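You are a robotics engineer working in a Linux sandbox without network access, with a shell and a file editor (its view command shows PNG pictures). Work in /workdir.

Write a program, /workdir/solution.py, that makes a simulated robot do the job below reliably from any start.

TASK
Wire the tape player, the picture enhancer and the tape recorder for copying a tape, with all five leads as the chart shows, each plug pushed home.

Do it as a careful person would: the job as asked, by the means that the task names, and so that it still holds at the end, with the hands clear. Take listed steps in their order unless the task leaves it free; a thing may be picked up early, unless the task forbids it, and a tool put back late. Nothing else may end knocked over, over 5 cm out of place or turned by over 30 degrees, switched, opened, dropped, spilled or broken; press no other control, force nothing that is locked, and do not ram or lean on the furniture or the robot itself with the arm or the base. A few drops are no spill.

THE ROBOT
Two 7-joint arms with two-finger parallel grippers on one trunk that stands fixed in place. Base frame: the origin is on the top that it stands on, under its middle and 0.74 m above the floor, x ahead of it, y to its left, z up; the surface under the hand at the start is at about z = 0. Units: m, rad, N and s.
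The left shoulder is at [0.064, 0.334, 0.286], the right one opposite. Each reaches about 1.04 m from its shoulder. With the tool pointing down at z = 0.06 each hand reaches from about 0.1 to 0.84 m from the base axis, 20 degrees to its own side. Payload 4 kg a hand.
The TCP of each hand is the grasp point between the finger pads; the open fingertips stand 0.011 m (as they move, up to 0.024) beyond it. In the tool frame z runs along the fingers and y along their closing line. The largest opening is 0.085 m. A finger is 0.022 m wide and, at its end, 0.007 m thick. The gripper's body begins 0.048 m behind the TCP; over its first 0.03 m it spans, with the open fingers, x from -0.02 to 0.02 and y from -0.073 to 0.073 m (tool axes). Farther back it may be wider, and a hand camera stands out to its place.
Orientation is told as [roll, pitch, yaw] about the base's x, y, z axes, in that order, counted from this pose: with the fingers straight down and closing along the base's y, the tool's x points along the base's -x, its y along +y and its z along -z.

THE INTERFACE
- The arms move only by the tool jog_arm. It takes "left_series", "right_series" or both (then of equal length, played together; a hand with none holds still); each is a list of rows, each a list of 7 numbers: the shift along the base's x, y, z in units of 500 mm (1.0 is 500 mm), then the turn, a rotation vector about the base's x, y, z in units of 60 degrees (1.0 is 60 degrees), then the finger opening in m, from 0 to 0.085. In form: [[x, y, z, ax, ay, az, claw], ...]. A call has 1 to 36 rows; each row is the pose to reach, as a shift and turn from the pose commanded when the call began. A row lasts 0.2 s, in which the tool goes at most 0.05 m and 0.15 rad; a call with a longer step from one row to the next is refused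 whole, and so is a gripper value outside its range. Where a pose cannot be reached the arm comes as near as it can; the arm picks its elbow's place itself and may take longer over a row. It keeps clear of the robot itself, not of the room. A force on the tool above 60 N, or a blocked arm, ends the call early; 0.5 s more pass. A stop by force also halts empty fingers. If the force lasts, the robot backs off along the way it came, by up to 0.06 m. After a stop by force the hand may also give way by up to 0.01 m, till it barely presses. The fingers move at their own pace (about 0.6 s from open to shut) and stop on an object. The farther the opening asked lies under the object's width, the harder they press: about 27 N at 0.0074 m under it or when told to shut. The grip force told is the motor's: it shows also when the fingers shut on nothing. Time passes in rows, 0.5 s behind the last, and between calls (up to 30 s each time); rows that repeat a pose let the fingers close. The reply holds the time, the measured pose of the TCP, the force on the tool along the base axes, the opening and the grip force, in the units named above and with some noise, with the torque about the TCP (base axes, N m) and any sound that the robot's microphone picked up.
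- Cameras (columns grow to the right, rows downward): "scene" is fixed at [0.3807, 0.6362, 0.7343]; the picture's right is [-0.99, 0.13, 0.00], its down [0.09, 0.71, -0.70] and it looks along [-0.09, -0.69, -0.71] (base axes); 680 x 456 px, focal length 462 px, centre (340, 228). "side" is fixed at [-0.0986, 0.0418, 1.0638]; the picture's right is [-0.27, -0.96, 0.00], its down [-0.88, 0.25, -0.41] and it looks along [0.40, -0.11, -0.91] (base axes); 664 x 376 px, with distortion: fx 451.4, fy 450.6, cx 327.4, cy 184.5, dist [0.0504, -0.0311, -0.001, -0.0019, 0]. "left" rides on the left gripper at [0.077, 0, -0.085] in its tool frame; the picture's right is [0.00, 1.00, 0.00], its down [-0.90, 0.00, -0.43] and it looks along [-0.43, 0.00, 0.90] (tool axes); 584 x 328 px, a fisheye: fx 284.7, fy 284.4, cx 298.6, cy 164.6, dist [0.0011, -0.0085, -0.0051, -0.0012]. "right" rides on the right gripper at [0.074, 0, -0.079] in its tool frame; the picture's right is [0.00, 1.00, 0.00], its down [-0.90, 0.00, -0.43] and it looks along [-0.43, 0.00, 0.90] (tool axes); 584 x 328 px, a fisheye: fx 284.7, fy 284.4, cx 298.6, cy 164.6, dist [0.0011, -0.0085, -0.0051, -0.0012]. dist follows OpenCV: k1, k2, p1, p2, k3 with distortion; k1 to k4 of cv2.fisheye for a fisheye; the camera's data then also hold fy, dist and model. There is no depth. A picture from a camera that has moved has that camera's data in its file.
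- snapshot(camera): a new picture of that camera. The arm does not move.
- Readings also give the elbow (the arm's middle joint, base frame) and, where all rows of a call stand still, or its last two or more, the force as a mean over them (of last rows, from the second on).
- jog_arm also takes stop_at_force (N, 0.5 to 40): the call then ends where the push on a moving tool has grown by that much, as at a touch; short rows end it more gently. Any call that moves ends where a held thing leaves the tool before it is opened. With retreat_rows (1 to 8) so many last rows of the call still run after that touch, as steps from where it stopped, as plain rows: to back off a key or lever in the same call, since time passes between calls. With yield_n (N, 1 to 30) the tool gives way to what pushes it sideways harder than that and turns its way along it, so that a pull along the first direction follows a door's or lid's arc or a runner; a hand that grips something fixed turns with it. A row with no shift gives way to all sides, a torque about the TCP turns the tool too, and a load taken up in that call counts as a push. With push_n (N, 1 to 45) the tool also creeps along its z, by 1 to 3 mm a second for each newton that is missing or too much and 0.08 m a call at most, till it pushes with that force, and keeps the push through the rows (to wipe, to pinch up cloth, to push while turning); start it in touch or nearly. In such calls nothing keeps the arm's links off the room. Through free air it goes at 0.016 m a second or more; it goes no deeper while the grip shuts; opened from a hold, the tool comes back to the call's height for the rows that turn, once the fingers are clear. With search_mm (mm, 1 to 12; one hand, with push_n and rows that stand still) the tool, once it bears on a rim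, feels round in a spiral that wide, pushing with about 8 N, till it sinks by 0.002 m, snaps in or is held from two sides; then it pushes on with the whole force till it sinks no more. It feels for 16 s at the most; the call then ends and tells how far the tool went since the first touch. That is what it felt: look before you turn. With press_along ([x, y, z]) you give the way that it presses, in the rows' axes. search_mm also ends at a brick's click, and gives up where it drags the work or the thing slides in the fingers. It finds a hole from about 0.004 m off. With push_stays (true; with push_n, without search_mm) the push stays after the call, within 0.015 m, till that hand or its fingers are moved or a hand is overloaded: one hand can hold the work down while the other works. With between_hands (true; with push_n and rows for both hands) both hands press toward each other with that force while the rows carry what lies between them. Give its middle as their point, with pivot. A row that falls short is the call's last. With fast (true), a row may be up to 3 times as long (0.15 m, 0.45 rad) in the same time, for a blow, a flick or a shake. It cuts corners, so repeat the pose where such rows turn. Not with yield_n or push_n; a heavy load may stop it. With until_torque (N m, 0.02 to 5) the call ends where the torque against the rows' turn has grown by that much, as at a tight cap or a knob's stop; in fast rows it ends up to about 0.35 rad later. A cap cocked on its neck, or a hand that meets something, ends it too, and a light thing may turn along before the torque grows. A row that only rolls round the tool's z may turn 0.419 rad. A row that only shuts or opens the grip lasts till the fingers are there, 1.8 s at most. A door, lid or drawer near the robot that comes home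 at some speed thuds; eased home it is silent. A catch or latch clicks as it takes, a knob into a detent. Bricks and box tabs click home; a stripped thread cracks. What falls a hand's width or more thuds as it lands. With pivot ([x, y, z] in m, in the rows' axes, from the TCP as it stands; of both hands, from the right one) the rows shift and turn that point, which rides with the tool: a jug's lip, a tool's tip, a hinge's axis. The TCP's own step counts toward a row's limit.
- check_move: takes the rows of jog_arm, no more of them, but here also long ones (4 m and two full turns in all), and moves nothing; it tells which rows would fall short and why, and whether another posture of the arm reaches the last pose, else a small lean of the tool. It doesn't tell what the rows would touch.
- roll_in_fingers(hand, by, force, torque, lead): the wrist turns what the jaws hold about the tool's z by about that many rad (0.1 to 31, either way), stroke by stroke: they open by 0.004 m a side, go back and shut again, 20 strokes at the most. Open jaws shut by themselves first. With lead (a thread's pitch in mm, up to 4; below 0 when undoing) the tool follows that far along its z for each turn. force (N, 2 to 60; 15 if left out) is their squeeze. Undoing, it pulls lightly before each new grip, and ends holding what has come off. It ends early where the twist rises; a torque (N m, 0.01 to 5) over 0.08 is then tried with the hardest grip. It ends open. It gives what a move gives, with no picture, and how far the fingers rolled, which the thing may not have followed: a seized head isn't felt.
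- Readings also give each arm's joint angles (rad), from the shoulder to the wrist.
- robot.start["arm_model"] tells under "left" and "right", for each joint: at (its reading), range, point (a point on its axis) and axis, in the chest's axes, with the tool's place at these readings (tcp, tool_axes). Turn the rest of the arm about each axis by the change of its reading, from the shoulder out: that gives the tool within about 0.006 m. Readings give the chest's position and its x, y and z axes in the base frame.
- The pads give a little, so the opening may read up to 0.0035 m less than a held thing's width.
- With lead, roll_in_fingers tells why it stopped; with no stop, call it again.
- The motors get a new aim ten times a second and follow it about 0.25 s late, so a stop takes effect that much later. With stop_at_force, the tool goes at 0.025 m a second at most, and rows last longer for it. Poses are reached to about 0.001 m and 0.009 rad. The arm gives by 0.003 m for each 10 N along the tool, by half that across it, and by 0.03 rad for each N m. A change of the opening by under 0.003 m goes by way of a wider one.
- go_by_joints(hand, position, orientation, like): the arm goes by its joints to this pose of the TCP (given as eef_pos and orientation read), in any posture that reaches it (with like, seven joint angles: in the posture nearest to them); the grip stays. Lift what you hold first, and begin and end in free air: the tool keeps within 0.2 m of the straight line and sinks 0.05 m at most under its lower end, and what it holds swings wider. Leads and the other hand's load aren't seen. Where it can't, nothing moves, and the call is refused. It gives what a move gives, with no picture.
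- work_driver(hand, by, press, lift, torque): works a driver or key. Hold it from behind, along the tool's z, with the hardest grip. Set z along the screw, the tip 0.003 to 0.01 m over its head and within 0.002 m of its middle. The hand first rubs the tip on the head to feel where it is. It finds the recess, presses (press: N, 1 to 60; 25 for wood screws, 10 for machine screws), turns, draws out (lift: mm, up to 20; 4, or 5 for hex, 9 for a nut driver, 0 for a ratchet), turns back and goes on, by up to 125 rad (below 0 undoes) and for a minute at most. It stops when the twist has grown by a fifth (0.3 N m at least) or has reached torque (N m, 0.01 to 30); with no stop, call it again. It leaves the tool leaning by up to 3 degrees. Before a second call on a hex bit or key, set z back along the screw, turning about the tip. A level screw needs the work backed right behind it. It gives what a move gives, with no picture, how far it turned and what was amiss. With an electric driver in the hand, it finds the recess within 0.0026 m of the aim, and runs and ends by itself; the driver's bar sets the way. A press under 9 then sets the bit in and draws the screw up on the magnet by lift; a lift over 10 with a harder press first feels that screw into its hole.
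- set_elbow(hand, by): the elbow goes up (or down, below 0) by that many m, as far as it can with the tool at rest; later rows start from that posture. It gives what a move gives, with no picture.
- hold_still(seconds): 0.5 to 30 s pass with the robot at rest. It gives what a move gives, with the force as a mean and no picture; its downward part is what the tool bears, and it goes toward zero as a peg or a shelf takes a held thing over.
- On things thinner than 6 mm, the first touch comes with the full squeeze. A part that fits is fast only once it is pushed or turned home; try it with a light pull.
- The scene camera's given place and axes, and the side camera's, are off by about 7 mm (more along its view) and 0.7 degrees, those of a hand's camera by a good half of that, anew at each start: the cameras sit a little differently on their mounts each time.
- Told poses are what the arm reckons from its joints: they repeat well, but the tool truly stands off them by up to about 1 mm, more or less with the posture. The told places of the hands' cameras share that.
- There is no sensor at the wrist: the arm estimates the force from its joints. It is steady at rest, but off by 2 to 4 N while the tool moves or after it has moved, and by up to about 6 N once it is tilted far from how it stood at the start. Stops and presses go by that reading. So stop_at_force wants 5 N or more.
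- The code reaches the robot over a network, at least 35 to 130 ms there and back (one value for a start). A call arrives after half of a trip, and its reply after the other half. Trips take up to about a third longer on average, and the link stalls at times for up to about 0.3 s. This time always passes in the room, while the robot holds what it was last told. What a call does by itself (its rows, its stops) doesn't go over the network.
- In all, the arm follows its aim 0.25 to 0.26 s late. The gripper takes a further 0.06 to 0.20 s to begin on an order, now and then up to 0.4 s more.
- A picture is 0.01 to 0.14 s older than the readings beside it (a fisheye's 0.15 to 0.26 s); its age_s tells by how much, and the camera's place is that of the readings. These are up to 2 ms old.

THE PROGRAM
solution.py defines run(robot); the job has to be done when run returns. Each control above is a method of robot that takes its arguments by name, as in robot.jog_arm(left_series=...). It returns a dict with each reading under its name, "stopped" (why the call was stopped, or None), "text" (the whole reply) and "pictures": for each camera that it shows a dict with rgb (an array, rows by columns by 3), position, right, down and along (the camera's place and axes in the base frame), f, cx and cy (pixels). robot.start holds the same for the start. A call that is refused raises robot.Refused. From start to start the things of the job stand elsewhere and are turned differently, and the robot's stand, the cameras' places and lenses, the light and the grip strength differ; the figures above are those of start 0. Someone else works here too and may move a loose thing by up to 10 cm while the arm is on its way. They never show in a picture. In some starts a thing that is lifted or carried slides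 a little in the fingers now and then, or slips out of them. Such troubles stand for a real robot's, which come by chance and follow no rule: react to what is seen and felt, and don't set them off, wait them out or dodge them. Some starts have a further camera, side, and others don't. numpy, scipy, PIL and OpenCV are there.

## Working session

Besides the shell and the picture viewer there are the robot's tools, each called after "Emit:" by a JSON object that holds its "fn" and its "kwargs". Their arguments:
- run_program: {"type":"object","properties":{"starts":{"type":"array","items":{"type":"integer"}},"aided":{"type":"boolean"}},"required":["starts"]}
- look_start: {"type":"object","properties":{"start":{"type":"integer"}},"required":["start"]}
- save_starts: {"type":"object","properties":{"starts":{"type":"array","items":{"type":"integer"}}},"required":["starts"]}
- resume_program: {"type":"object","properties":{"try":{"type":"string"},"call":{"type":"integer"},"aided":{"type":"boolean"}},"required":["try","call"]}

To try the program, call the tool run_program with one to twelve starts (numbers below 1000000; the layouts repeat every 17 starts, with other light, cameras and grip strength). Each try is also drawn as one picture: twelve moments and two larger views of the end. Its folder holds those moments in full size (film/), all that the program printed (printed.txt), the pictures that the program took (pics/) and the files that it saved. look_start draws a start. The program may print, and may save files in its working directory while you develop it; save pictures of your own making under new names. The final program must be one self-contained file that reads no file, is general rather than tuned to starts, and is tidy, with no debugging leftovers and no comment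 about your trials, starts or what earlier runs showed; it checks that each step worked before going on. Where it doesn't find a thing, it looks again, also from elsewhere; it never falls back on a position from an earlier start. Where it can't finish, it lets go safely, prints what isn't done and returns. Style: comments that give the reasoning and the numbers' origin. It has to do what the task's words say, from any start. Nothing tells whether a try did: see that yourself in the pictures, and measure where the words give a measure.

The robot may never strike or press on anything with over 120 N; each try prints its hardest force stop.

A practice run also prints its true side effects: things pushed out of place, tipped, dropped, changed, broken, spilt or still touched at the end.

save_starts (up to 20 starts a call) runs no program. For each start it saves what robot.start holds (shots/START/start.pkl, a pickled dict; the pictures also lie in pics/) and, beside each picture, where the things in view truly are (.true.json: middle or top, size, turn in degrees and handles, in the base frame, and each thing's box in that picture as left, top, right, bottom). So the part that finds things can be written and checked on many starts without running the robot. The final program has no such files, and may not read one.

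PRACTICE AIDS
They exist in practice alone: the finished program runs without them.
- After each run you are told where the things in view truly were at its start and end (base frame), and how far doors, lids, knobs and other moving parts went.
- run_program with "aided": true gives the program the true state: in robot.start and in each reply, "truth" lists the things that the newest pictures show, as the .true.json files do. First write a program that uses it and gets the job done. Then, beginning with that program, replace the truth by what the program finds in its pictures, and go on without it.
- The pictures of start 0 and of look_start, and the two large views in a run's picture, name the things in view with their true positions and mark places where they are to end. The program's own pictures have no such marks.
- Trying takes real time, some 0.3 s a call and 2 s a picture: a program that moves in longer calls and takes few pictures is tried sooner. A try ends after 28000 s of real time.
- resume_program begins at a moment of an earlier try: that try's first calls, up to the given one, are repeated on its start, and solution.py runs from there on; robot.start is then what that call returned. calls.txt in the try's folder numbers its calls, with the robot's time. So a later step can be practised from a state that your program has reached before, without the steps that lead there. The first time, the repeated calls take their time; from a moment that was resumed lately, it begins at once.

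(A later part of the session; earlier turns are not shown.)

```bash
cd /workdir && cat src/80_job.py
```

```text
# ---------------------------------------------------------------------------------------------
# The job
# ---------------------------------------------------------------------------------------------

# From the middle of the row outward: so no finished lead hangs over a socket that is still
# empty, and the hand, which ends up on the outer side, meets no standing plug.
ORDER = [("player", "VIDEO OUT"), ("enhancer", "IN"), ("recorder", "VIDEO IN"), ("enhancer", "OUT"),
         ("player", "SOUND 2"), ("recorder", "SOUND 1"), ("player", "SOUND 1"), ("recorder", "SOUND 2"),
         ("player", "PAUSE"), ("recorder", "PAUSE")]
MOST_TRIES = 14        # for each socket
MOST_TIME = 5000       # s; a job without mishaps takes about 600
TUG = 11               # N; a free lead pulls with under 1 N, but the reading drifts by up to 6


class Job:
    def __init__(self, robot):
        self.body, self.room, self.first_places = Body(robot), None, None
        self.sighted = {colour: [] for colour in CHART}   # free plugs, roughly, as last seen
        self.tries = dict.fromkeys(ORDER, 0)
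        self.setbacks = dict.fromkeys(ORDER, 0)
        self.missed = np.zeros(3)
        self.caught = set()   # colours of the leads that resisted a carry
        self.hemmed = set()   # sockets whose plug could not be got at
        self.unsure = set()   # sockets to look at
        self.loose = []       # sockets whose plug may have popped, the likeliest first
        self.strained = set()   # sockets whose plug was tugged at: it creeps up to 4 mm before it pops

    # Looking

    def find_devices(self):
        body, views = self.body, list(self.body.first_views)
        for hand in HANDS:
            body.grip(hand, READY_GAP)
        for pan in (0.3, -0.6, 0.3, None):
            devices = {name: fit_device(name, [ring for view in views for ring in find_rings(view, size[2])])
                       for name, (size, _) in DEVICES.items()}
            if all(devices.values()):
                break
            if pan is None:
                raise Setback("not all three devices were found")
            for hand in HANDS:   # back and up from where they start, the hands meet nothing
                tool = body.tool(hand)
                goal = pose(tool[:3, 3] + [-0.035, 0, 0.02], turn(pan * EX) @ tool[:3, :3])
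                body.jog(hand, steps_through([tool, goal, goal]))
                views.append(body.view(hand))
        self.room = body.room = Room(devices, [arm.points[0] * [1, 1, 0] for arm in body.arms.values()])
        self.first_places = {name: device.place for name, device in devices.items()}
        body.tracker = Tracker(body.cameras, devices)
        for view in views:
            body.tracker.learn(view)

    def note_plugs(self, view, colours):
        for colour in colours:
            for plug in spot_plugs(view, colour, self.room):
                same = [p for p in self.sighted[colour] if norm(p.centre - plug.centre) < 0.03]
                self.forget(plug, 0.03)
                self.sighted[colour].append(max(same + [plug], key=lambda p: p.match))

    def forget(self, plug, within):
        self.sighted[plug.colour] = [p for p in self.sighted[plug.colour] if norm(p.centre - plug.centre) > within]

    def survey(self, ahead, aside, colours):
        """Looks down on a part of the table, counted from the middle of the enhancer."""
        target = self.room.devices["enhancer"].frame[:3, 3] + [ahead, aside, 0]
        eyes = [np.array([x, target[1] - share * aside, z]) for share in (0, 0.2) for z in (0.38, 0.44)
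                for x in np.clip(target[0] + np.array([-0.04, 0.04]), 0.22, 0.4)]
        view = self.body.look_at("left" if aside > 0 else "right", target, eyes, (EX, -EX))
        if view:
            self.note_plugs(view, colours)

    def close_views(self, guess):
        """Two pictures from either side of the plug: a cable shows its height only across it."""
        along, target = level(heading(guess.axis)), guess.point(0.03)
        hands = HANDS if target[1] + 0.15 * along[1] > 0 else HANDS[::-1]
        views, sides = [], (-20, 20)
        for _ in range(2):
            spares = (sides[0] + 12, sides[1] - 12, sides[0] - 15, sides[1] + 15)
            for distances, hand, angles in itertools.product(((0.2, 0.25, 0.3), (0.35, 0.4)), hands, (sides, spares)):
                view = None
                for distance in distances:
                    eyes = [target + distance * unit(turn(angle * along) @ EZ + slant * along)
                            for angle in np.radians(angles) for slant in (-0.3, 0, 0.3)]
                    view = view or self.body.look_at(hand, target, [e for e in eyes if self.room.in_sight(e, guess.centre)])
                if view:
                    views.append(view)
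                    sight = view.eye - target
                    sides = np.degrees(np.arctan2(sight @ np.cross(along, EZ), sight[2])) + np.array([-40, 40])
                    break
        return views

    def find_plug(self, socket):
        """A free plug of the socket's lead, measured from close by, with the pictures. If both
        are free it takes the one at the socket's end of the lead."""
        colour, here, there = LEAD_OF[socket], self.room.socket(socket), self.room.socket(PARTNER[socket])
        side, free, checked = np.sign(here[1] - there[1]), 2 - (PARTNER[socket] in self.room.seated), []
        parts = [(ahead, aside * side) for ahead, aside in (
            (-0.17, 0.2), (-0.17, -0.2), (-0.1, 0.42), (-0.1, -0.42), (0, 0.12), (0, -0.12),
            (-0.3, 0.1), (-0.3, 0.5), (-0.3, -0.5), (0.03, 0.4), (0.03, -0.4))]

        def credit(plug):
            return plug.match - 0.15 * sum(norm(plug.centre - place) < 0.04 for place in checked)

        def fitness(plug):
            return side * (0.03 * plug.axis[1] + 0.3 * np.clip(plug.centre[1] - (here[1] + there[1]) / 2, -0.3, 0.3))

        for _ in range(25):
            # The more of the table has been searched, the poorer a guess is worth a close look.
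            early = len(parts) > 7
            likely = [p for p in self.sighted[colour] if credit(p) > (0.42 if early else 0.3 if parts else 0.18)]
            guess = max(likely, default=None, key=lambda p: min(credit(p), 0.5) + fitness(p))
            if guess is None or (early and len(likely) < free and fitness(guess) < 0):
                if not parts:
                    break
                self.survey(*parts.pop(0), [colour])
                continue
            self.forget(guess, 0.05)
            checked.append(guess.centre)
            views = self.close_views(guess)
            plug = locate_plug(views, colour, guess.centre, self.room) if len(views) == 2 else None
            if plug is None:
                for view in views:
                    self.note_plugs(view, [colour])
                continue
            self.forget(plug, 0.05)
            self.sighted[colour].append(replace(plug, match=0.8))
            if norm(plug.centre - guess.centre) < 0.08 and abs(plug.axis @ unit(views[0].eye - views[1].eye)) < 0.75:
                return settled(plug, self.room), views
        raise Setback(f"no free {colour} plug was found")

    def review(self):
        """Looks down on the unsure sockets of one device. Where no hole shows from any of three
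        sides, a plug stands."""
        body, room, name = self.body, self.room, min(self.unsure)[0]
        covered = [socket for socket in self.unsure if socket[0] == name]
        self.unsure -= set(covered)
        for slant in ((-0.3, 0), (-0.1, 0.35), (-0.6, -0.3)):
            target = np.mean([room.socket(socket) for socket in covered], 0)
            hands = HANDS if target[1] > 0 else HANDS[::-1]
            eyes = [target + distance * unit([*slant, 1]) for distance in (0.26, 0.3, 0.34)]
            view = body.look_at(hands[0], target, eyes, (EX, -EX)) or body.look_at(hands[1], target, eyes)
            for socket in [s for s in covered if view and seen_empty(view, room.socket(s))]:
                covered.remove(socket)
                if socket in room.seated:
                    del room.seated[socket]
                    self.strained |= {PARTNER[socket]} & set(room.seated)
            if not covered or (self.all_snapped() and set(covered) <= set(room.seated)):
                return
        for socket in set(covered) - set(room.seated):
            room.seated[socket] = room.front(socket)
            self.loose.insert(0, socket)

    def all_snapped(self):
        return self.body.snaps - self.body.pops >= len(self.room.seated)

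    # Handling

    def get_ready(self, carry):
        """Brings the hand aloft over the lead, in a posture that lasts through the carry."""
        body, hand = self.body, carry.hand

        def hindered():
            return body.rehearse(hand, body.joints(hand)[None], [carry.path])[0] < -0.003

        if body.rehearse(hand, carry.posture[None], [carry.path])[0] < 0.003:
            body.park(OTHER[hand])
        body.reach(hand, carry.posture)
        if hindered():
            body.park(OTHER[hand])
        if hindered():
            body.go_by_joints(hand, body.route(hand, [carry.posture]))
        if hindered():
            raise Setback(f"the {hand} arm has no room for the carry")

    def take(self, carry, plug):
        body, hand, grasp = self.body, carry.hand, carry.grasp
        body.opening[hand] = grasp.gap
        body.move(hand, *carry.way_in[:2], step=0.025)
        view = body.view(hand)
        if grasp.station < BARREL_LENGTH and view.shows(plug.centre) and not self.room.hides(view.eye, plug.tail).any():
            again = refine_plug([view], plug, lying=True)
            if (again.match < 0.15 or norm(again.centre - plug.centre) > 0.008) and not self.seen_twice(plug):
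                raise Setback("the plug is not where it was measured")
        # A cable is so thin that the fingertips have to graze what it lies on.
        goal = shifted(grasp.tool, -0.001 * (grasp.station > BARREL_LENGTH) * grasp.frame[:3, 2])
        body.move(hand, goal, step=0.004, stop_at_force=9)
        if norm((body.tool(hand) - goal)[:3, 3]) > 0.0035:
            raise Setback("the fingers came down on something")
        body.grip(hand, 0.0)
        self.check_hold(carry)

    def seen_twice(self, plug):
        """Whether the plug was missed at this same place before, and yet was found there again."""
        before, self.missed = self.missed, plug.centre
        return norm(plug.centre - before) < 0.004

    def check_hold(self, carry):
        gap = self.body.gap(carry.hand)
        # On the barrel, or else on the cable or the sleeve; the pads give a little.
        least, most = (0.0112, 0.015) if carry.grasp.station < BARREL_LENGTH else (0.0008, 0.014)
        if not least < gap < most:
            raise Setback(f"the fingers, {1000 * gap:.1f} mm apart, do not hold the lead as they should")

    def push_home(self, carry, socket):
        """Pushes the held plug in until it snaps."""
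        body, hand = self.body, carry.hand
        body.view(hand)   # the rings, from close by, set the socket's place right
        shift = self.room.socket(socket) + GRIP_STATION * EZ - carry.end[:3, 3]
        if norm(shift) > 0.01:
            raise Setback("the device has moved")
        over, home = shifted(carry.way[-1], shift), shifted(carry.way_out[0], shift)
        body.move(hand, over)
        heard = body.snaps
        body.move(hand, shifted(home, -0.008 * EZ), step=0.002, stop_at_force=15)
        for options in ({"push_n": 16, "search_mm": 5}, {"push_n": 24}):
            if body.snaps == heard:
                self.check_hold(carry)
                body.jog(hand, [body.tool(hand)] * 2, press_along=[0, 0, -1], **options)
        if body.snaps == heard:
            raise Setback("the plug did not snap in")
        self.bear_down(hand)

    def bear_down(self, hand):
        """After a stop the hand gives way, which draws a plug up to 2 mm back out of its seat."""
        self.body.jog(hand, [self.body.tool(hand)] * 2, press_along=[0, 0, -1], push_n=18)

    def let_go(self, carry):
        self.body.grip(carry.hand, READY_GAP)
        self.body.move(carry.hand, *carry.way_out[1:], step=0.015)

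    def carry_out(self, carry, plug, socket=None):
        """Makes the carry: into the socket, or else onto its resting place. After a mishap it
        lays the lead back where it was."""
        body, hand = self.body, carry.hand
        self.get_ready(carry)
        gone = []
        try:
            self.take(carry, plug)
            for part in (carry.way[:1], carry.way[1:]):
                gone += part
                stopped = body.move(hand, *part, step=0.02, stop_at_force=TUG)
                self.check_hold(carry)
                if stopped:
                    self.caught.add(plug.colour)
                    self.strained |= set(CHART[plug.colour]) & set(self.room.seated)
                    raise Setback("the lead is caught")
            if socket:
                self.unsure.add(socket)
                self.push_home(carry, socket)
                self.unsure.remove(socket)
                self.room.seated[socket] = -carry.end[:3, 2]
            else:
                body.move(hand, carry.way_out[0], step=0.004, stop_at_force=7)
        except Setback:
            if body.gap(hand) < 0.0008:
                self.forget(plug, 0.05)
            self.lay_back(carry, gone)
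            raise
        self.forget(plug, 0.05)
        self.let_go(carry)

    def press(self, socket):
        """Takes hold of a plug that stands in its socket, and pushes it home."""
        if socket not in self.room.seated:
            return
        body, lean = self.body, self.room.seated.pop(socket)   # it is no obstacle to this hold
        plug = Plug(LEAD_OF[socket], self.room.socket(socket) + 0.018 * EZ, -EZ)
        carry = Planner(body, plug, plug.tail, None, 0).pressing(socket)
        self.room.seated[socket] = lean
        if carry is None:
            raise Setback(f"no way to press the {LEAD_OF[socket]} plug")
        self.get_ready(carry)
        try:
            body.move(carry.hand, *carry.way_in[:2], step=0.025)
            body.move(carry.hand, carry.way_in[2], step=0.004, stop_at_force=7)
            body.grip(carry.hand, 0.0)
            if body.gap(carry.hand) < 0.006:   # something else covered the hole
                del self.room.seated[socket]
            self.check_hold(carry)
            self.bear_down(carry.hand)
        finally:
            self.let_go(carry)

    def lay_back(self, carry, gone):
        body, hand = self.body, carry.hand
        if gone and body.gap(hand) > 0.0008:
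            reached = np.argmin([np.abs(tool - body.tool(hand)).max() for tool in gone])
            body.jog(hand, steps_through([body.tool(hand), *gone[reached::-1], carry.way_in[1]], 0.02))
            body.jog(hand, steps_through([body.tool(hand), carry.grasp.tool], 0.004), stop_at_force=7)
        body.grip(hand, max(READY_GAP, carry.grasp.gap))
        body.jog(hand, steps_through([body.tool(hand), body.aloft(body.tool(hand))], 0.02))

    def study(self, socket):
        plug, views = self.find_plug(socket)
        return Planner(self.body, plug, trace_cable(views, plug.colour, plug.tail, self.room), Ground(views, plug, self.room),
                       min(0.3 * self.setbacks[socket], 1.5))

    def unpin(self, planner):
        """Lifts a device that stands on the planner's cable off it; tells whether there was one."""
        body, pin = self.body, planner.pinned()
        if pin is None:
            return False
        device, course = pin
        goal = place_behind(self.room, device, course, self.first_places[device.name])
        motion = goal.frame @ np.linalg.inv(device.frame)
        holds = clasp(body, device, motion)
        if holds is None:
            raise Setback(f"no way to lift the {device.name}")
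        far, near = HANDS if device.place[1] < 0 else HANDS[::-1]
        body.park(near)
        for hand in (far, near):
            route = body.route(hand, [holds[hand][1]])
            if route is None:
                raise Setback(f"no clear way for the {hand} arm")
            body.go_by_joints(hand, route)
        try:
            for hand, (way, _) in holds.items():
                body.grip(hand, 0.0)
                body.move(hand, way[0])
                if body.move(hand, *way[1:], step=0.01, stop_at_force=10):
                    raise Setback("the fingers came down on something")
            middle = pose((body.tool("left") + body.tool("right"))[:3, 3] / 2, np.eye(3))
            corners = [middle, shifted(middle, 0.022 * EZ), shifted(motion @ middle, 0.022 * EZ), motion @ middle]
            # The front weighs about 18 N, and the pads hold with 0.8 of the squeeze on each side.
            body.heave([middle] * 6 + steps_through(corners, 0.003, 0.025), 25)
        finally:
            for hand, (way, _) in holds.items():
                out = unit((way[1] - way[2])[:3, 3])
                beside = shifted(body.tool(hand), 0.003 * out)
                body.jog(hand, [beside] * 2 + steps_through([beside, body.aloft(beside)], 0.015))
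                body.grip(hand, READY_GAP)
        return True

    def follow_cable(self, socket):
        """A planner for the cable that leaves the plug in this socket, as far as it can be seen."""
        body, room, colour = self.body, self.room, LEAD_OF[socket]
        cable = Plug(colour, room.socket(socket) + BARREL_LENGTH / 2 * EZ, -EZ).tail
        while len(cable) * CABLE_STEP < CABLE_LENGTH[colour]:
            target, views = cable[-1] + 0.04 * unit(cable[-1] - cable[-2]), []
            for slant in ((-0.5, 0), (0, 0.4), (0, -0.4)):
                eyes = [target + distance * unit([slant[0] + nearer, slant[1], 1])
                        for distance in (0.24, 0.3, 0.36) for nearer in (0, -0.2)]
                first, second = HANDS if target[1] > 0 else HANDS[::-1]
                views.append(body.look_at(first, target, eyes) or body.look_at(second, target, eyes))
            views = [view for view in views if view]
            if len(views) < 2:
                raise Setback(f"the {colour} cable is out of sight")
            more = trace_cable(views, colour, cable[-2:], room)
            cable = np.r_[cable, more[1:]]
            if len(more) < 25:
                break
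        cable = cable[:int(CABLE_LENGTH[colour] / CABLE_STEP)][::-1]
        axis = unit(cable[0] - cable[1])
        end = Plug(colour, cable[0] + (PLUG_LENGTH - BARREL_LENGTH / 2) * axis, axis)
        return Planner(body, end, cable, Ground(views, end, room), 0.5)

    def advance(self, socket):
        """Seats a plug in the socket, or moves it to where that can be done next time."""
        colour, partner = LEAD_OF[socket], PARTNER[socket]
        if colour in self.caught:
            self.caught.remove(colour)
            if any(self.unpin(self.study(end)) for end in (socket, partner) if end not in self.room.seated):
                return
        if socket in self.hemmed and partner in self.room.seated:
            self.hemmed.remove(socket)
            planner = self.follow_cable(partner)
            carry = planner.swinging(partner)
            if carry:
                self.carry_out(carry, planner.plug)
                self.sighted[colour] = []
                return
        self.hemmed.add(socket)
        planner = self.study(socket)
        plug = planner.plug
        seating = planner.seating(socket)
        shifting = planner.shifting(socket) if seating is None or self.tries[socket] % 4 == 0 else None
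        carry = shifting or seating
        if carry is None:
            raise Setback(f"no way to take the {plug.colour} plug where it lies")
        if self.setbacks[socket] % 4:
            self.hemmed.remove(socket)
        self.carry_out(carry, plug, None if shifting else socket)
        self.hemmed.discard(socket)
        # The plug at the other end is drawn along once the cable is taut.
        end = carry.end[:3, 3]
        reach = CABLE_LENGTH[plug.colour] - (0 if shifting else 0.12)
        for other in self.sighted[plug.colour]:
            pull = (end - other.centre) * [1, 1, 0]
            other.centre = other.centre + unit(pull) * max(0, norm(pull) - reach)
        if shifting:
            axis = carry.end[:3, 0]
            self.sighted[plug.colour].append(Plug(plug.colour, end + (carry.grasp.station - 0.013) * axis, axis, 1.0))

    def work(self):
        self.find_devices()
        for ahead, aside in ((-0.12, -0.42), (-0.17, -0.15), (-0.12, 0.42), (-0.17, 0.15)):
            self.survey(ahead, aside, CHART)
        body, seated, pops, finished = self.body, self.room.seated, 0, False
        while True:
            left = [s for s in ORDER if s not in seated and self.tries[s] < MOST_TRIES
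                    and body.reading["time"] < MOST_TIME]
            if body.pops > pops or not (left or finished):
                self.unsure |= set(seated)
                self.loose = list(seated)[::-1]
            pops, finished = body.pops, not left
            try:
                if self.unsure:
                    self.review()
                elif self.loose and not self.all_snapped():
                    self.press(self.loose.pop(0))
                elif left:
                    # A socket that gives trouble waits, as other moves may free its lead.
                    socket = min(left, key=lambda s: ORDER.index(s) + 0.4 * self.setbacks[s])
                    self.tries[socket] += 1
                    self.setbacks[socket] += 1
                    self.advance(socket)
                    self.setbacks[socket] -= 1
                elif self.strained:
                    self.press(self.strained.pop())
                else:
                    return
            except Setback as setback:
                print(f"Setback: {setback}.")


def run(robot):
    job = Job(robot)
    try:
        job.work()
        for hand in HANDS:
            job.body.park(hand)
    except Setback as setback:
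        print(f"Stopped: {setback}.")
    undone = [socket for socket in ORDER if job.room is None or socket not in job.room.seated]
    for device, label in undone:
        print(f"Not done: the {LEAD_OF[device, label]} lead is not in the {device}'s {label}.")
    if not undone:
        print("All ten plugs are home.")
```

```bash
cd /workdir && cat src/40_sockets.py; cat exp/e7.py; cat exp/dev.py
```

```text
# ---------------------------------------------------------------------------------------------
# Sockets and devices
# ---------------------------------------------------------------------------------------------

class Device:
    def __init__(self, name, x, y, yaw):
        self.name = name
        self.size, self.sockets = np.array(DEVICES[name][0]), DEVICES[name][1]
        self.place = np.array([x, y, yaw])
        self.frame = pose([x, y, 0], turn(EZ * yaw))

    def socket(self, label):
        return outward(self.frame, [SOCKET_INSET - self.size[0] / 2, self.sockets[label][1],
                                    self.size[2]])

    def covers(self, points):
        local = np.abs(inward(self.frame, points))
        return (local[..., 0] < self.size[0] / 2) & (local[..., 1] < self.size[1] / 2)

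    def outline(self):
        """Points all round its foot."""
        corners = self.size * [(0.5, 0.5, 0), (0.5, -0.5, 0), (-0.5, -0.5, 0), (-0.5, 0.5, 0)]
        return outward(self.frame, np.linspace(corners, np.roll(corners, 1, 0), 20).reshape(-1, 3))

    def distance(self, points):
        return box_distance(inward(self.frame, points), self.size * [0.5, 0.5, 1])


def ring_colour(rgb):
    like = likeness(rgb)
    return max(("yellow", "red", "blue", "white"), key=lambda c: 0.25 if c == "white" else like[c])


def find_rings(view, height):
    """Bright rings of a socket's size on dark ground at this height: (place, colour)."""
    cell = 0.0015
    x, y = np.mgrid[0.15:0.72:cell, -0.7:0.7:cell]
    plane = np.stack([x, y, np.full_like(x, height)], -1)
    top = view.colour_at(plane)
    radius = np.hypot(*np.mgrid[-11:12, -11:12]) * cell
    ring = ((radius > 0.004) & (radius < RING_RADIUS)).astype(np.float32)
    # Brightness shows the white ring; strength of colour shows the others even under glare.
    shown = 2 * top.max(2) - top.min(2)
    match = cv2.matchTemplate(shown, cv2.GaussianBlur(ring, (0, 0), 1.0), cv2.TM_CCOEFF_NORMED)
    middle = (radius > 0.0055) & (radius < RING_RADIUS - 0.002)
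    peaks = np.argwhere((match > 0.72) & (match == ndimage.maximum_filter(match, 15)))
    colours = [top[i:i + 23, j:j + 23][middle].mean(0) for i, j in peaks]
    return [(plane[i + 11, j + 11], ring_colour(rgb))
            for (i, j), rgb in zip(peaks, colours) if rgb.max() > 35]


def fit_device(name, rings, near=None):
    """The device's place that most rings agree with; None if no two do.
    The order of the colours tells the player from the recorder."""
    model = Device(name, 0, 0, 0)
    sockets = [(model.socket(label), colour) for label, (colour, _) in model.sockets.items()]
    best, best_score = None, 0
    for (a, colour_a), (b, colour_b) in itertools.combinations(sockets, 2):
        for (p, colour_p), (q, colour_q) in itertools.permutations(rings, 2):
            if (colour_p, colour_q) != (colour_a, colour_b) or abs(norm(p - q) - norm(a - b)) > 0.005:
                continue
            yaw = wrap(heading(p - q) - heading(a - b))
            if abs(yaw) > 0.8:   # the fronts face the robot
                continue
            device = Device(name, *((p + q) / 2 - turn(EZ * yaw) @ (a + b) / 2)[:2], yaw)
            score = sum(np.sqrt(sum(ramp(norm(outward(device.frame, s) - r), 0.016, 0)
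                                    for r, seen in rings if seen == colour))
                        for s, colour in sockets)
            if score > best_score and (near is None or norm((device.place - near.place)[:2]) < 0.13):
                best, best_score = device, score
    return best


def ring_size(view, centres):
    """The smaller radius, in pixels, that rings at these places have in the picture."""
    sight = view.eye - centres
    return view.focal[0] * RING_RADIUS * sight[..., 2] / norm(sight) ** 2


def ring_centre(view, guess):
    """The middle of the ring near `guess`, from its outer edge; None if too little of that
    edge shows. A plug or a cable may cover the rest."""
    if ring_size(view, guess) < 3.5:
        return None
    spokes, least = level(np.linspace(0, 2 * np.pi, 64, endpoint=False)), 0.62
    centre = np.array(guess, float)
    for reach in (0.007, 0.003, 0.002):
        radii = RING_RADIUS + np.arange(-reach, reach, 0.0002)
        rgb = view.colour_at(centre + spokes[:, None] * radii[:, None])
        fall = -ndimage.gaussian_filter1d(rgb.max(2), 2, axis=1, order=1, mode="nearest")
        weight = np.maximum(fall - 0.6 * fall.max(1, keepdims=True), 0) + 1e-9
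        weight *= np.abs(np.arange(len(radii)) - fall.argmax(1)[:, None]) < 8
        edge = centre + spokes * (weight @ radii / weight.sum(1))[:, None]
        edge = edge[fall.max(1) > 1.0]
        if len(edge) < least * len(spokes):
            return None
        grid = np.linspace(-reach, reach, 21)
        tries = centre + np.stack(np.meshgrid(grid, grid, [0.0]), -1).reshape(-1, 3)
        votes = ramp(np.abs(norm(edge - tries[:, None]) - RING_RADIUS), 0.0012, 0).sum(1)
        centre, radius = tries[votes.argmax()], RING_RADIUS
        for tolerance in (0.001, 0.0006, 0.0005):
            near = edge[np.abs(norm(edge - centre) - radius) < tolerance]
            rows = np.r_[np.c_[unit(near - centre)[:, :2], np.ones(len(near))], [[0, 0, 2]]]
            step = np.linalg.lstsq(rows, np.r_[norm(near - centre) - RING_RADIUS, 0], rcond=None)[0]
            centre, radius = centre + [*step[:2], 0], RING_RADIUS + step[2]
    return centre if len(near) >= least * len(spokes) else None


def sight_rings(view, device):
    """The device's rings that show in their own colour within 7 mm of where they should be:
    {label: pixel}. A white one also tells the camera's colour cast."""
    found = {}
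    for label, (colour, _) in device.sockets.items():
        centre = ring_centre(view, device.socket(label))
        if centre is None:
            continue
        rgb = np.median(view.colour_at(centre + 0.0085 * level(np.arange(0, 2 * np.pi, 0.3))), 0)
        if ring_colour(rgb) == colour:
            found[label] = view.project(centre)
            if colour == "white" and 100 < rgb.max() < 225:
                view.camera.whites.append(rgb * view.white / rgb[1])
    return found


def seen_empty(view, foot):
    """Whether the socket shows an even ring that is dark inside and all round. Open sockets
    score 0.4 to 0.85; a plug's barrel covers the hole and a part of the ring, and gives 0.3 at most."""
    spokes, slip = level(np.arange(0, 2 * np.pi, np.pi / 12)), np.linspace(-0.0015, 0.0015, 5)
    centres = foot + np.stack(np.meshgrid(slip, slip, [0.0]), -1).reshape(-1, 1, 3)
    hole, ring, outside = (view.colour_at(centres + radius * spokes) for radius in (0.0012, 0.0075, 0.0145))
    colour = np.median(ring, 1)
    uneven = np.percentile(np.abs(ring - colour[:, None]).max(2), 85, axis=1)
    dark = np.maximum(hole.max(2).mean(1), np.percentile(outside.max(2), 75, axis=1))
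    return ring_size(view, foot) > 5 and (colour.max(1) - dark - uneven > 0.35 * colour.max(1)).any()


class Tracker:
    """Keeps the devices' places and the hand cameras' mounts up to date: a Kalman filter over
    the rings in every picture. As the hands turn, an error of a mount turns with them and an
    error of a place does not, which tells the two apart."""

    MOUNT_DOUBT = np.array([0.005] * 3 + [0.007] * 3)     # as the robot's description gives it
    POSTURE_DOUBT = np.array([0.0005] * 3 + [0.002] * 3)  # likewise; anew in each picture
    PLACE_DOUBT = np.array([0.02, 0.02, 0.15])            # of a device that is newly found
    PIXEL_DOUBT = 0.4

    def __init__(self, cameras, devices):
        self.cameras, self.devices = cameras, devices
        names = [*cameras, *devices]
        sizes = [6] * len(cameras) + [3] * len(devices)
        self.slots = dict(zip(names, np.split(np.arange(sum(sizes)), np.cumsum(sizes))))
        self.state = np.concatenate([np.zeros(6 * len(cameras))] + [d.place for d in devices.values()])
        self.cov = np.diag(np.r_[np.tile(self.MOUNT_DOUBT, len(cameras)),
                                 np.tile(self.PLACE_DOUBT, len(devices))] ** 2)

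    def adopt(self, state):
        for name, camera in self.cameras.items():
            error = state[self.slots[name]]
            camera.correction = pose(error[:3], turn(error[3:]))
        for name in self.devices:
            self.devices[name] = Device(name, *state[self.slots[name]])

    def learn(self, view):
        for name in self.devices:
            device = self.devices[name]
            sockets = np.array([device.socket(label) for label in device.sockets])
            expected = (view.shows(sockets) & (ring_size(view, sockets) > 3.5)).sum()
            found = sight_rings(view, device)
            if expected >= 2 and len(found) <= expected / 2:
                # Someone may have moved it, by 0.1 m at the most.
                moved = fit_device(name, find_rings(view, device.size[2]), near=device)
                anew = sight_rings(view, moved) if moved else {}
                if len(anew) > max(1, len(found)):
                    device, found = moved, anew
            # One ring may be a mistake; two or more that agree on another place are not.
            groups = [list(group) for size in (len(found), len(found) - 1) if size >= min(2, len(found))
                      for group in itertools.combinations(found, size) if group]
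            for place, group in itertools.product((None, device.place), groups):
                if (place is None or len(group) > 1) and self.update(view, name, group, found, place):
                    break

    def update(self, view, name, labels, pixels, new_place):
        """Takes the rings in, unless they miss by more than the doubts allow."""
        state, cov, own = self.state.copy(), self.cov.copy(), self.slots[name]
        cov[own, own] += np.array([0.0001, 0.0001, 0.0007]) ** 2   # cables tug at the devices
        if new_place is not None:
            state[own], cov[own], cov[:, own] = new_place, 0, 0
            cov[own, own] = self.PLACE_DOUBT ** 2

        def foreseen(guess):
            self.adopt(guess)
            return view.project([self.devices[name].socket(label) for label in labels]).ravel()

        mount, base = self.slots[view.camera.name], foreseen(state)
        slope = np.zeros((len(base), len(state)))
        for i in (*mount, *own):
            slope[:, i] = (foreseen(state + 1e-5 * np.eye(len(state))[i]) - base) / 1e-5
        miss = np.concatenate([pixels[label] for label in labels]) - base
        posture = slope[:, mount] * self.POSTURE_DOUBT
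        weight = np.linalg.inv(slope @ cov @ slope.T + posture @ posture.T
                               + self.PIXEL_DOUBT ** 2 * np.eye(len(miss)))
        fits = miss @ weight @ miss < 2 * len(miss) + 10
        if fits:
            gain = cov @ slope.T @ weight
            self.state, self.cov = state + gain @ miss, cov - gain @ slope @ cov
            self.cov = (self.cov + self.cov.T) / 2
        self.adopt(self.state)
        return fits

def dev(end):
    for c in ('scene','left','right'):
        T=SPY.snapshot(camera=c)['truth']; o=[(t['name'][5:8],t['centre'],t['yaw'],t['foot_top_z']) for t in T if t['name'].endswith(end)]
        if o: return o
    return []
def work(self):
    SPY.job=self; self.find_devices(); room=self.room; d=room.devices
    for ahead, aside in ((-0.12, -0.42), (-0.12, 0.42)): self.survey(ahead, aside, CHART)
    sus=[(p.colour,n,p.centre,round(p.match,2)) for c in CHART for p in self.sighted[c] for n in ('player','recorder') if p.centre[2]<0.02 and d[n].distance(p.point(np.arange(0.03,0.16,0.01))).min()<0.005]
    print('P suspects',sus)
    col,end,_,_=max(sus,key=lambda s:s[3]); sock=[s for s in CHART[col] if s[0]==end][0]
    n=[k for k in range(17) if np.allclose(pickle.load(open(f'/workdir/shots/{k}/start.pkl','rb'))['pictures']['scene']['position'],SPY.start['pictures']['scene']['position'])]
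    for k in range(2 if n else 0):
        if self.caught: break
        try: self.tries[sock]+=1; self.advance(sock)
        except Setback as e: print('P Setback',e)
    for k in range(3):
        try:
            if not self.unpin(self.study(sock)): break
        except Setback as e: print('P Setback',e)
        print('P moved',*dev(end))
    print('P end',*dev(end))
Job.work=work


# ======================= development harness (not part of the program) =======================
import pickle, time, traceback, builtins
np.set_printoptions(precision=4,suppress=True,linewidth=170)
LOG=None; SPY=None
def print(*a):
    builtins.print(*a,file=LOG,flush=True)
class Spy:
    def __init__(s,robot):
        s.r=robot; s.Refused=robot.Refused; s.start=dict(robot.start); s.n=0; s.last=s.start; s.f=open('log.pkl','wb'); s.verbose=False; s.tag=''; s.truth=[]; s.t0=time.time()
        pickle.dump(('start',0,{},s.start),s.f)
    def note(s,kind,**kw): pickle.dump(('note',s.n,kind,kw),s.f); s.f.flush()
    def __getattr__(s,name):
        def call(**kw):
            if time.time()-s.t0>LIMIT: raise TimeoutError()
            try: r=getattr(s.r,name)(**kw)
            except s.Refused: print(' REFUSED',name,{k:np.round(v,3) if isinstance(v,list) else v for k,v in kw.items()} if name!='jog_arm' else '',s.last['left_joint angles'],s.last['right_joint angles']); raise
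            s.n+=1
            if name=='snapshot':
                r['tag']=s.tag; s.truth=r.get('truth',[]); r['seated']=dict(s.job.room.seated) if s.job.room else {}
            elif name!='check_move':
                s.last=r
                h=kw.get('hand') or ('left' if 'left_series' in kw else 'right')
                extra=[l for l in r['text'].split('\n') if not any(k in l for k in ('chest','allow a turn','time:','left_','right_','so far'))]
                extra=[re.sub(r'stopped in row (\d+) .*the force on the tool changed by as much as was asked.*',r'TOUCH r\1',l) for l in extra]
                print('   ' if extra else '      ','#%d %.1f'%(s.n,r['time']),s.tag,name[:3],h,r[h+'_eef_pos'],'F',r.get(h+'_mean force',r[h+'_wrist_force']),'gap',r[h+'_finger_gap'],*extra)
            pickle.dump((name,s.n,kw,r if name=='snapshot' else {k:v for k,v in r.items() if k!='pictures'}),s.f); s.f.flush()
            return r
        return call
def desc(c): return 'none' if c is None else '%s roll %d lean %d skew %d rev %d st %.3f side %d to %s cost %.2f'%(c.hand,round(np.degrees(c.grasp.kind[1])),round(np.degrees(c.grasp.kind[2])),round(np.degrees(c.grasp.kind[3])),c.grasp.kind[4],c.grasp.station,round(np.degrees(heading(c.end[:3,2]+c.end[:3,0]))),c.end[:3,3].round(3),c.cost)
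def hook(cls,name,before=None,after=None):
    old=getattr(cls,name)
    def new(self,*a,**k):
        tag=SPY.tag; SPY.tag=name
        try:
            if before: before(self,*a,**k)
            r=old(self,*a,**k)
            if after: after(self,r,*a,**k)
            return r
        finally: SPY.tag=tag
    setattr(cls,name,new)
def found(job,r,socket):
    p=r[0]; T=[t for t in SPY.truth if t['name']==p.colour+' plug']; t=min(T,key=lambda t:norm(t['centre']-p.centre),default=None)
    print(' PLUG #%d'%SPY.n,p.centre,'head %d tilt %d match %.2f'%(np.degrees(heading(p.axis)),np.degrees(np.arcsin(p.axis[2])),p.match),*(['err',((p.centre-t['centre'])*1000).round(1),'yaw',t['yaw'],'tilt',t.get('tilt')] if t else []))
    SPY.note('plug',socket=socket,plug=vars(p),seated=dict(job.room.seated),tries=job.tries[socket])
for n in ('survey','close_views','review','get_ready','take','push_home','lay_back'): hook(Job,n)
hook(Job,'close_views',lambda j,g:(print('  guess #%d'%SPY.n,g.colour,g.centre,'head %d match %.2f'%(np.degrees(heading(g.axis)),g.match)),SPY.note('guess',plug=dict(vars(g)))))
hook(Job,'find_plug',None,found)
hook(Job,'advance',lambda j,s:print('== #%d t%.0f'%(SPY.n,SPY.last['time']),LEAD_OF[s],s,j.tries[s]))
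hook(Job,'carry_out',lambda j,c,p,s=None:print(' SEAT' if s else ' SHIFT',desc(c)))
hook(Job,'review',lambda j:print(' REVIEW #%d'%SPY.n,min(j.unsure)[0]),lambda j,r:print('  seated',len(j.room.seated),'snaps',j.body.snaps,'pops',j.body.pops))
hook(Job,'unpin',lambda j,p:p.pinned() and print(' UNPIN #%d'%SPY.n,p.pinned()[0].name,p.pinned()[1][[0,-1]].ravel()))
hook(Job,'follow_cable',lambda j,s:print(' FOLLOW #%d'%SPY.n,s),lambda j,r,s:(print('  cable',len(r.cable),r.cable[0]),SPY.note('cable',cable=r.cable,socket=s,seated=dict(j.room.seated))))
hook(Job,'press',lambda j,s:print(' PRESS #%d'%SPY.n,s))
hook(Job,'work',lambda j:setattr(SPY,'job',j))
real_run=run
def run(robot):
    global LOG,SPY
    LOG=open('log.txt','w'); SPY=Spy(robot)
    try: real_run(SPY)
    except Exception: print(traceback.format_exc()); builtins.print(traceback.format_exc()[-200:])
    builtins.print('seated',len(SPY.job.room.seated),'tries',list(SPY.job.tries.values()),'wall %.0f'%(time.time()-SPY.t0))
```

```bash
cd /workdir && ls runs | tail -30 | tr '\n' ' '; echo; for d in runs/018_* runs/016_*; do grep -H -A1 -E "REFUSED" $d/log.txt | cut -c1-420; done; cat t4.py; cat rp.py
```

```text
014_start17 014_start30 014_start33 015_start0 015_start16 015_start33 015_start34 016_start17 016_start20 016_start30 016_start33 016_start37 016_start47 016_start50 016_start51 017_start0 017_start16 017_start17 017_start33 017_start34 017_start50 017_start51 017_start67 018_start0 018_start16 018_start17 018_start20 018_start30 018_start33 018_start50 
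runs/018_start17/log.txt: REFUSED go_by_joints {'hand': 'right', 'position': array([-0.195, -0.619,  1.127]), 'orientation': array([ 2.976,  0.607, -1.628]), 'like': array([-0.071, -0.776,  0.579,  0.874,  0.395,  0.238,  0.747])} [0.962, 0.717, -0.126, 1.405, -0.017, 0.838, 0.48] [-0.038, -0.485, 0.284, 0.829, 0.202, 1.054, 1.368]
runs/018_start17/log.txt-P Setback the robot refused: it found no way there; nothing moved
--
runs/018_start17/log.txt: REFUSED go_by_joints {'hand': 'right', 'position': array([ 0.242, -0.603,  1.04 ]), 'orientation': array([-2.504,  0.772,  0.126]), 'like': array([-0.096, -0.525,  0.382,  1.317,  0.81 ,  0.135, -1.051])} [0.956, 0.716, -0.131, 1.41, -0.014, 0.833, 0.482] [0.0, -0.195, 0.0, 0.791, 0.0, 1.861, -1.756]
runs/018_start17/log.txt-P Setback the robot refused: it found no way there; nothing moved
runs/018_start30/log.txt: REFUSED go_by_joints {'hand': 'right', 'position': array([ 0.486, -0.348,  0.997]), 'orientation': array([-2.164,  0.764,  1.061]), 'like': array([ 0.188, -0.277,  0.087,  1.233,  0.684,  0.242, -1.288])} [0.728, 0.625, 0.012, 1.56, -0.398, 0.757, 1.114] [0.377, -0.204, 0.159, 0.798, 0.169, 1.864, -2.098]
runs/018_start30/log.txt-P Setback the robot refused: it found no way there; nothing moved
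runs/016_start20/log.txt: REFUSED go_by_joints {'hand': 'left', 'position': array([0.474, 0.045, 0.295]), 'orientation': array([ 0.237, -0.073,  0.511]), 'like': array([0.757, 0.63 , 0.133, 1.043, 0.084, 1.662, 1.979])} [0.691, 0.56, 0.202, 1.086, -0.047, 1.662, 2.107] [1.234, 1.117, -0.187, 0.614, 0.763, 1.785, 1.04]
runs/016_start20/log.txt-Setback: the robot refused: it found no way there; nothing moved.
runs/016_start30/log.txt: REFUSED go_by_joints {'hand': 'left', 'position': array([0.256, 0.055, 0.115]), 'orientation': array([ 0.727, -0.524, -0.422]), 'like': array([ 0.946,  1.017, -0.975,  1.947,  1.104,  1.745,  0.807])} [-0.826, -0.709, -1.754, 2.372, -0.325, 0.457, -0.154] [-0.304, 0.541, -0.03, 1.667, -0.468, 1.271, -0.819]
runs/016_start30/log.txt-Setback: the robot refused: it found no way there; nothing moved.
runs/016_start51/log.txt: REFUSED go_by_joints {'hand': 'right', 'position': array([ 0.272, -0.216,  0.165]), 'orientation': array([ 0.102, -0.058,  0.   ]), 'like': array([-0.938,  0.224, -1.486,  2.382, -2.869, -0.654, -0.741])} [1.271, 0.867, 0.049, 1.52, 0.354, -0.216, -0.349] [-1.374, 0.288, -1.082, 1.744, -2.866, -1.018, -1.035]
runs/016_start51/log.txt-Setback: the robot refused: it found no way there; nothing moved.
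from rp import *
for a in sys.argv[1:]:
    run,n=a.split(':'); N=[m for name,m,kw,r in load(run) if name=='note' and kw=='plug' and m>int(n)][0]
    b,pl,s,V=at(run,N); t=time.time(); pin=pl.pinned(); print(a,pl.plug.centre,len(pl.cable),pin and (pin[0].name,inward(pin[0].frame,pin[1][[0,-1]])[:,:2].ravel()))
    if pin:
        d=pin[0]; g=place_behind(b.room,d,pin[1],d.place); m=g.frame@np.linalg.inv(d.frame); c=clasp(b,d,m)
        print('   ',(g.place-d.place)*[1000,1000,57.3],'clear %.0f'%(1000*g.distance(pin[1]).min()),c and [(w[2][:3,3],round(np.degrees(np.arccos(-w[2][2,2]))),w[2][2,0]>0) for w,q in c.values()],'%.0fs'%(time.time()-t))
from lib import *
def at(run,n0):
    """the planner as it stood at the plug note n0"""
    V=[]
    for n,b,v,r in replay(run,upto=n0):
        if isinstance(v,View): V=V[-1:]+[v]
        elif v=='plug' and n==n0:
            p=Plug(**r['plug']); b.room.seated=r['seated']
            return b,Planner(b,p,trace_cable(V,p.colour,p.tail,b.room),Ground(V,p,b.room),0),r['socket'],V
def parts(b,hand,q,other):
    c,r=b.shape(hand,q); L,C=len(Arm.LINKS),Arm.COLUMN; rv,_=b.shape(OTHER[hand],other[None])
    bt=norm(c[:,C:,None]-rv[0])-r[C:,None]-r; own=norm(c[:,L-2:,None]-c[:,None,:C+2])-r[L-2:,None]-r[:C+2]
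    for d in (bt,own): d[:,-len(HAND_HULL):,:3]+=.03
    return dict(furn=(b.room.furniture(c[:,C:])-r[C:]).min()-.018,work=(b.room.work(c[:,C:L])-r[C:L]).min()-.008,other=bt.min()-.025,own=own.min()-.02,slack=.2*(b.arms[hand].slack(q).min()-.1),head=b.headroom(b.arms[hand].forward(q)[2]).min())
def fmt(d): return {k:round(float(v),3) for k,v in d.items()}
def reading(run,n0): return [r for name,n,kw,r in load(run) if n==n0 and name not in('note','snapshot')][0]
```

```bash
cd /workdir && for d in runs/018_*; do echo $d; grep -E "^P |UNPIN|Error" $d/log.txt | cut -c1-260; done
```

```text
runs/018_start0
P suspects [('green', 'recorder', array([ 0.3735, -0.5112,  0.0065]), np.float64(0.73)), ('green', 'recorder', array([ 0.2707, -0.1822,  0.0065]), np.float64(0.69))]
P Setback the lead is caught
 UNPIN #34 recorder [ 0.3588 -0.4735  0.0025  0.3076 -0.234   0.0025]
P Setback no clear way for the right arm
P moved
 UNPIN #50 recorder [ 0.3576 -0.4691  0.002   0.3051 -0.2298  0.002 ]
P Setback no clear way for the right arm
P moved
 UNPIN #65 recorder [ 0.3593 -0.4676  0.002   0.3074 -0.2281  0.002 ]
P Setback the right arm did not get there (None)
P moved
P end
runs/018_start16
P suspects [('white', 'player', array([0.4473, 0.4499, 0.0065]), np.float64(0.54)), ('white', 'player', array([0.4166, 0.0692, 0.0065]), np.float64(0.26))]
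P Setback the lead is caught
 UNPIN #32 player [0.4414 0.3467 0.0053 0.3535 0.118  0.0053]
P moved ('pla', [0.523, 0.22, 0.039], -102.0, [0.0, 0.078])
 UNPIN #56 player [0.4452 0.3485 0.002  0.3679 0.116  0.002 ]
P Setback the fingers came down on something
P moved
 UNPIN #75 player [0.4458 0.3475 0.0072 0.3709 0.1142 0.0072]
P Setback the fingers came down on something
P moved
P end
runs/018_start17
P suspects [('green', 'recorder', array([ 0.3723, -0.5112,  0.0065]), np.float64(0.62))]
 UNPIN #14 recorder [ 0.3619 -0.4704  0.0051  0.2925 -0.2354  0.0051]
P Setback no clear way for the right arm
P moved
 UNPIN #29 recorder [ 0.3623 -0.4706  0.0034  0.2948 -0.235   0.0034]
P Setback the robot refused: it found no way there; nothing moved
P moved
 UNPIN #47 recorder [ 0.3599 -0.4705  0.0065  0.2837 -0.2377  0.0065]
P Setback the robot refused: it found no way there; nothing moved
P moved
P end
runs/018_start20
P suspects [('green', 'recorder', array([ 0.4486, -0.5459,  0.0065]), np.float64(0.74)), ('green', 'recorder', array([ 0.3902, -0.3127,  0.0065]), np.float64(0.18)), ('blue', 'player', array([0.3212, 0.1082, 0.0065]), np.float64(0.75))]
 UNPIN #14 player [ 0.4128 -0.0029  0.002   0.3989 -0.2475  0.002 ]
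P Setback no way to lift the player
P moved
 UNPIN #23 player [ 0.4126 -0.0018  0.002   0.3971 -0.2463  0.002 ]
P Setback no way to lift the player
P moved
 UNPIN #32 player [ 0.4134 -0.0047  0.002   0.3935 -0.2489  0.002 ]
P Setback no way to lift the player
P moved
P end
runs/018_start30
P suspects [('white', 'recorder', array([ 0.425 , -0.427 ,  0.0065]), np.float64(0.57))]
 UNPIN #17 recorder [ 0.4153 -0.3794  0.0052  0.3694 -0.1387  0.0052]
P Setback the robot refused: it found no way there; nothing moved
P moved
 UNPIN #31 recorder [ 0.414  -0.3793  0.0068  0.3635 -0.1396  0.0068]
P moved ('rec', [0.504, -0.258, 0.038], -86.0, [0.0, 0.075])
P end ('rec', [0.504, -0.258, 0.038], -86.0, [0.0, 0.075])
runs/018_start33
P suspects [('white', 'player', array([0.4482, 0.446 , 0.0065]), np.float64(0.65)), ('white', 'player', array([0.4441, 0.3937, 0.0065]), np.float64(0.25))]
 UNPIN #14 player [0.4453 0.3449 0.0024 0.4403 0.0999 0.0024]
P moved ('pla', [0.533, 0.218, 0.038], -98.0, [0.0, 0.075])
 UNPIN #40 player [0.4464 0.3446 0.0054 0.4503 0.0997 0.0054]
P moved ('pla', [0.554, 0.235, 0.038], -108.0, [0.0, 0.075])
 UNPIN #65 player [0.4454 0.3448 0.0044 0.4446 0.0998 0.0044]
P moved ('pla', [0.586, 0.248, 0.038], -117.0, [0.0, 0.075])
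P end ('pla', [0.586, 0.248, 0.038], -117.0, [0.0, 0.075])
runs/018_start50
P suspects [('white', 'player', array([0.4491, 0.4485, 0.0065]), np.float64(0.61))]
 UNPIN #14 player [0.4463 0.3447 0.0048 0.4437 0.0997 0.0048]
P moved ('pla', [0.534, 0.229, 0.038], -98.0, [0.0, 0.075])
 UNPIN #37 player [0.4463 0.3457 0.0053 0.4412 0.1007 0.0053]
P Setback the fingers came down on something
P moved ('pla', [0.534, 0.229, 0.038], -98.0, [0.0, 0.075])
 UNPIN #56 player [0.4464 0.3485 0.002  0.4447 0.1035 0.002 ]
P Setback the fingers came down on something
P moved ('pla', [0.534, 0.229, 0.038], -98.0, [0.0, 0.075])
P end ('pla', [0.534, 0.229, 0.038], -98.0, [0.0, 0.075])
```

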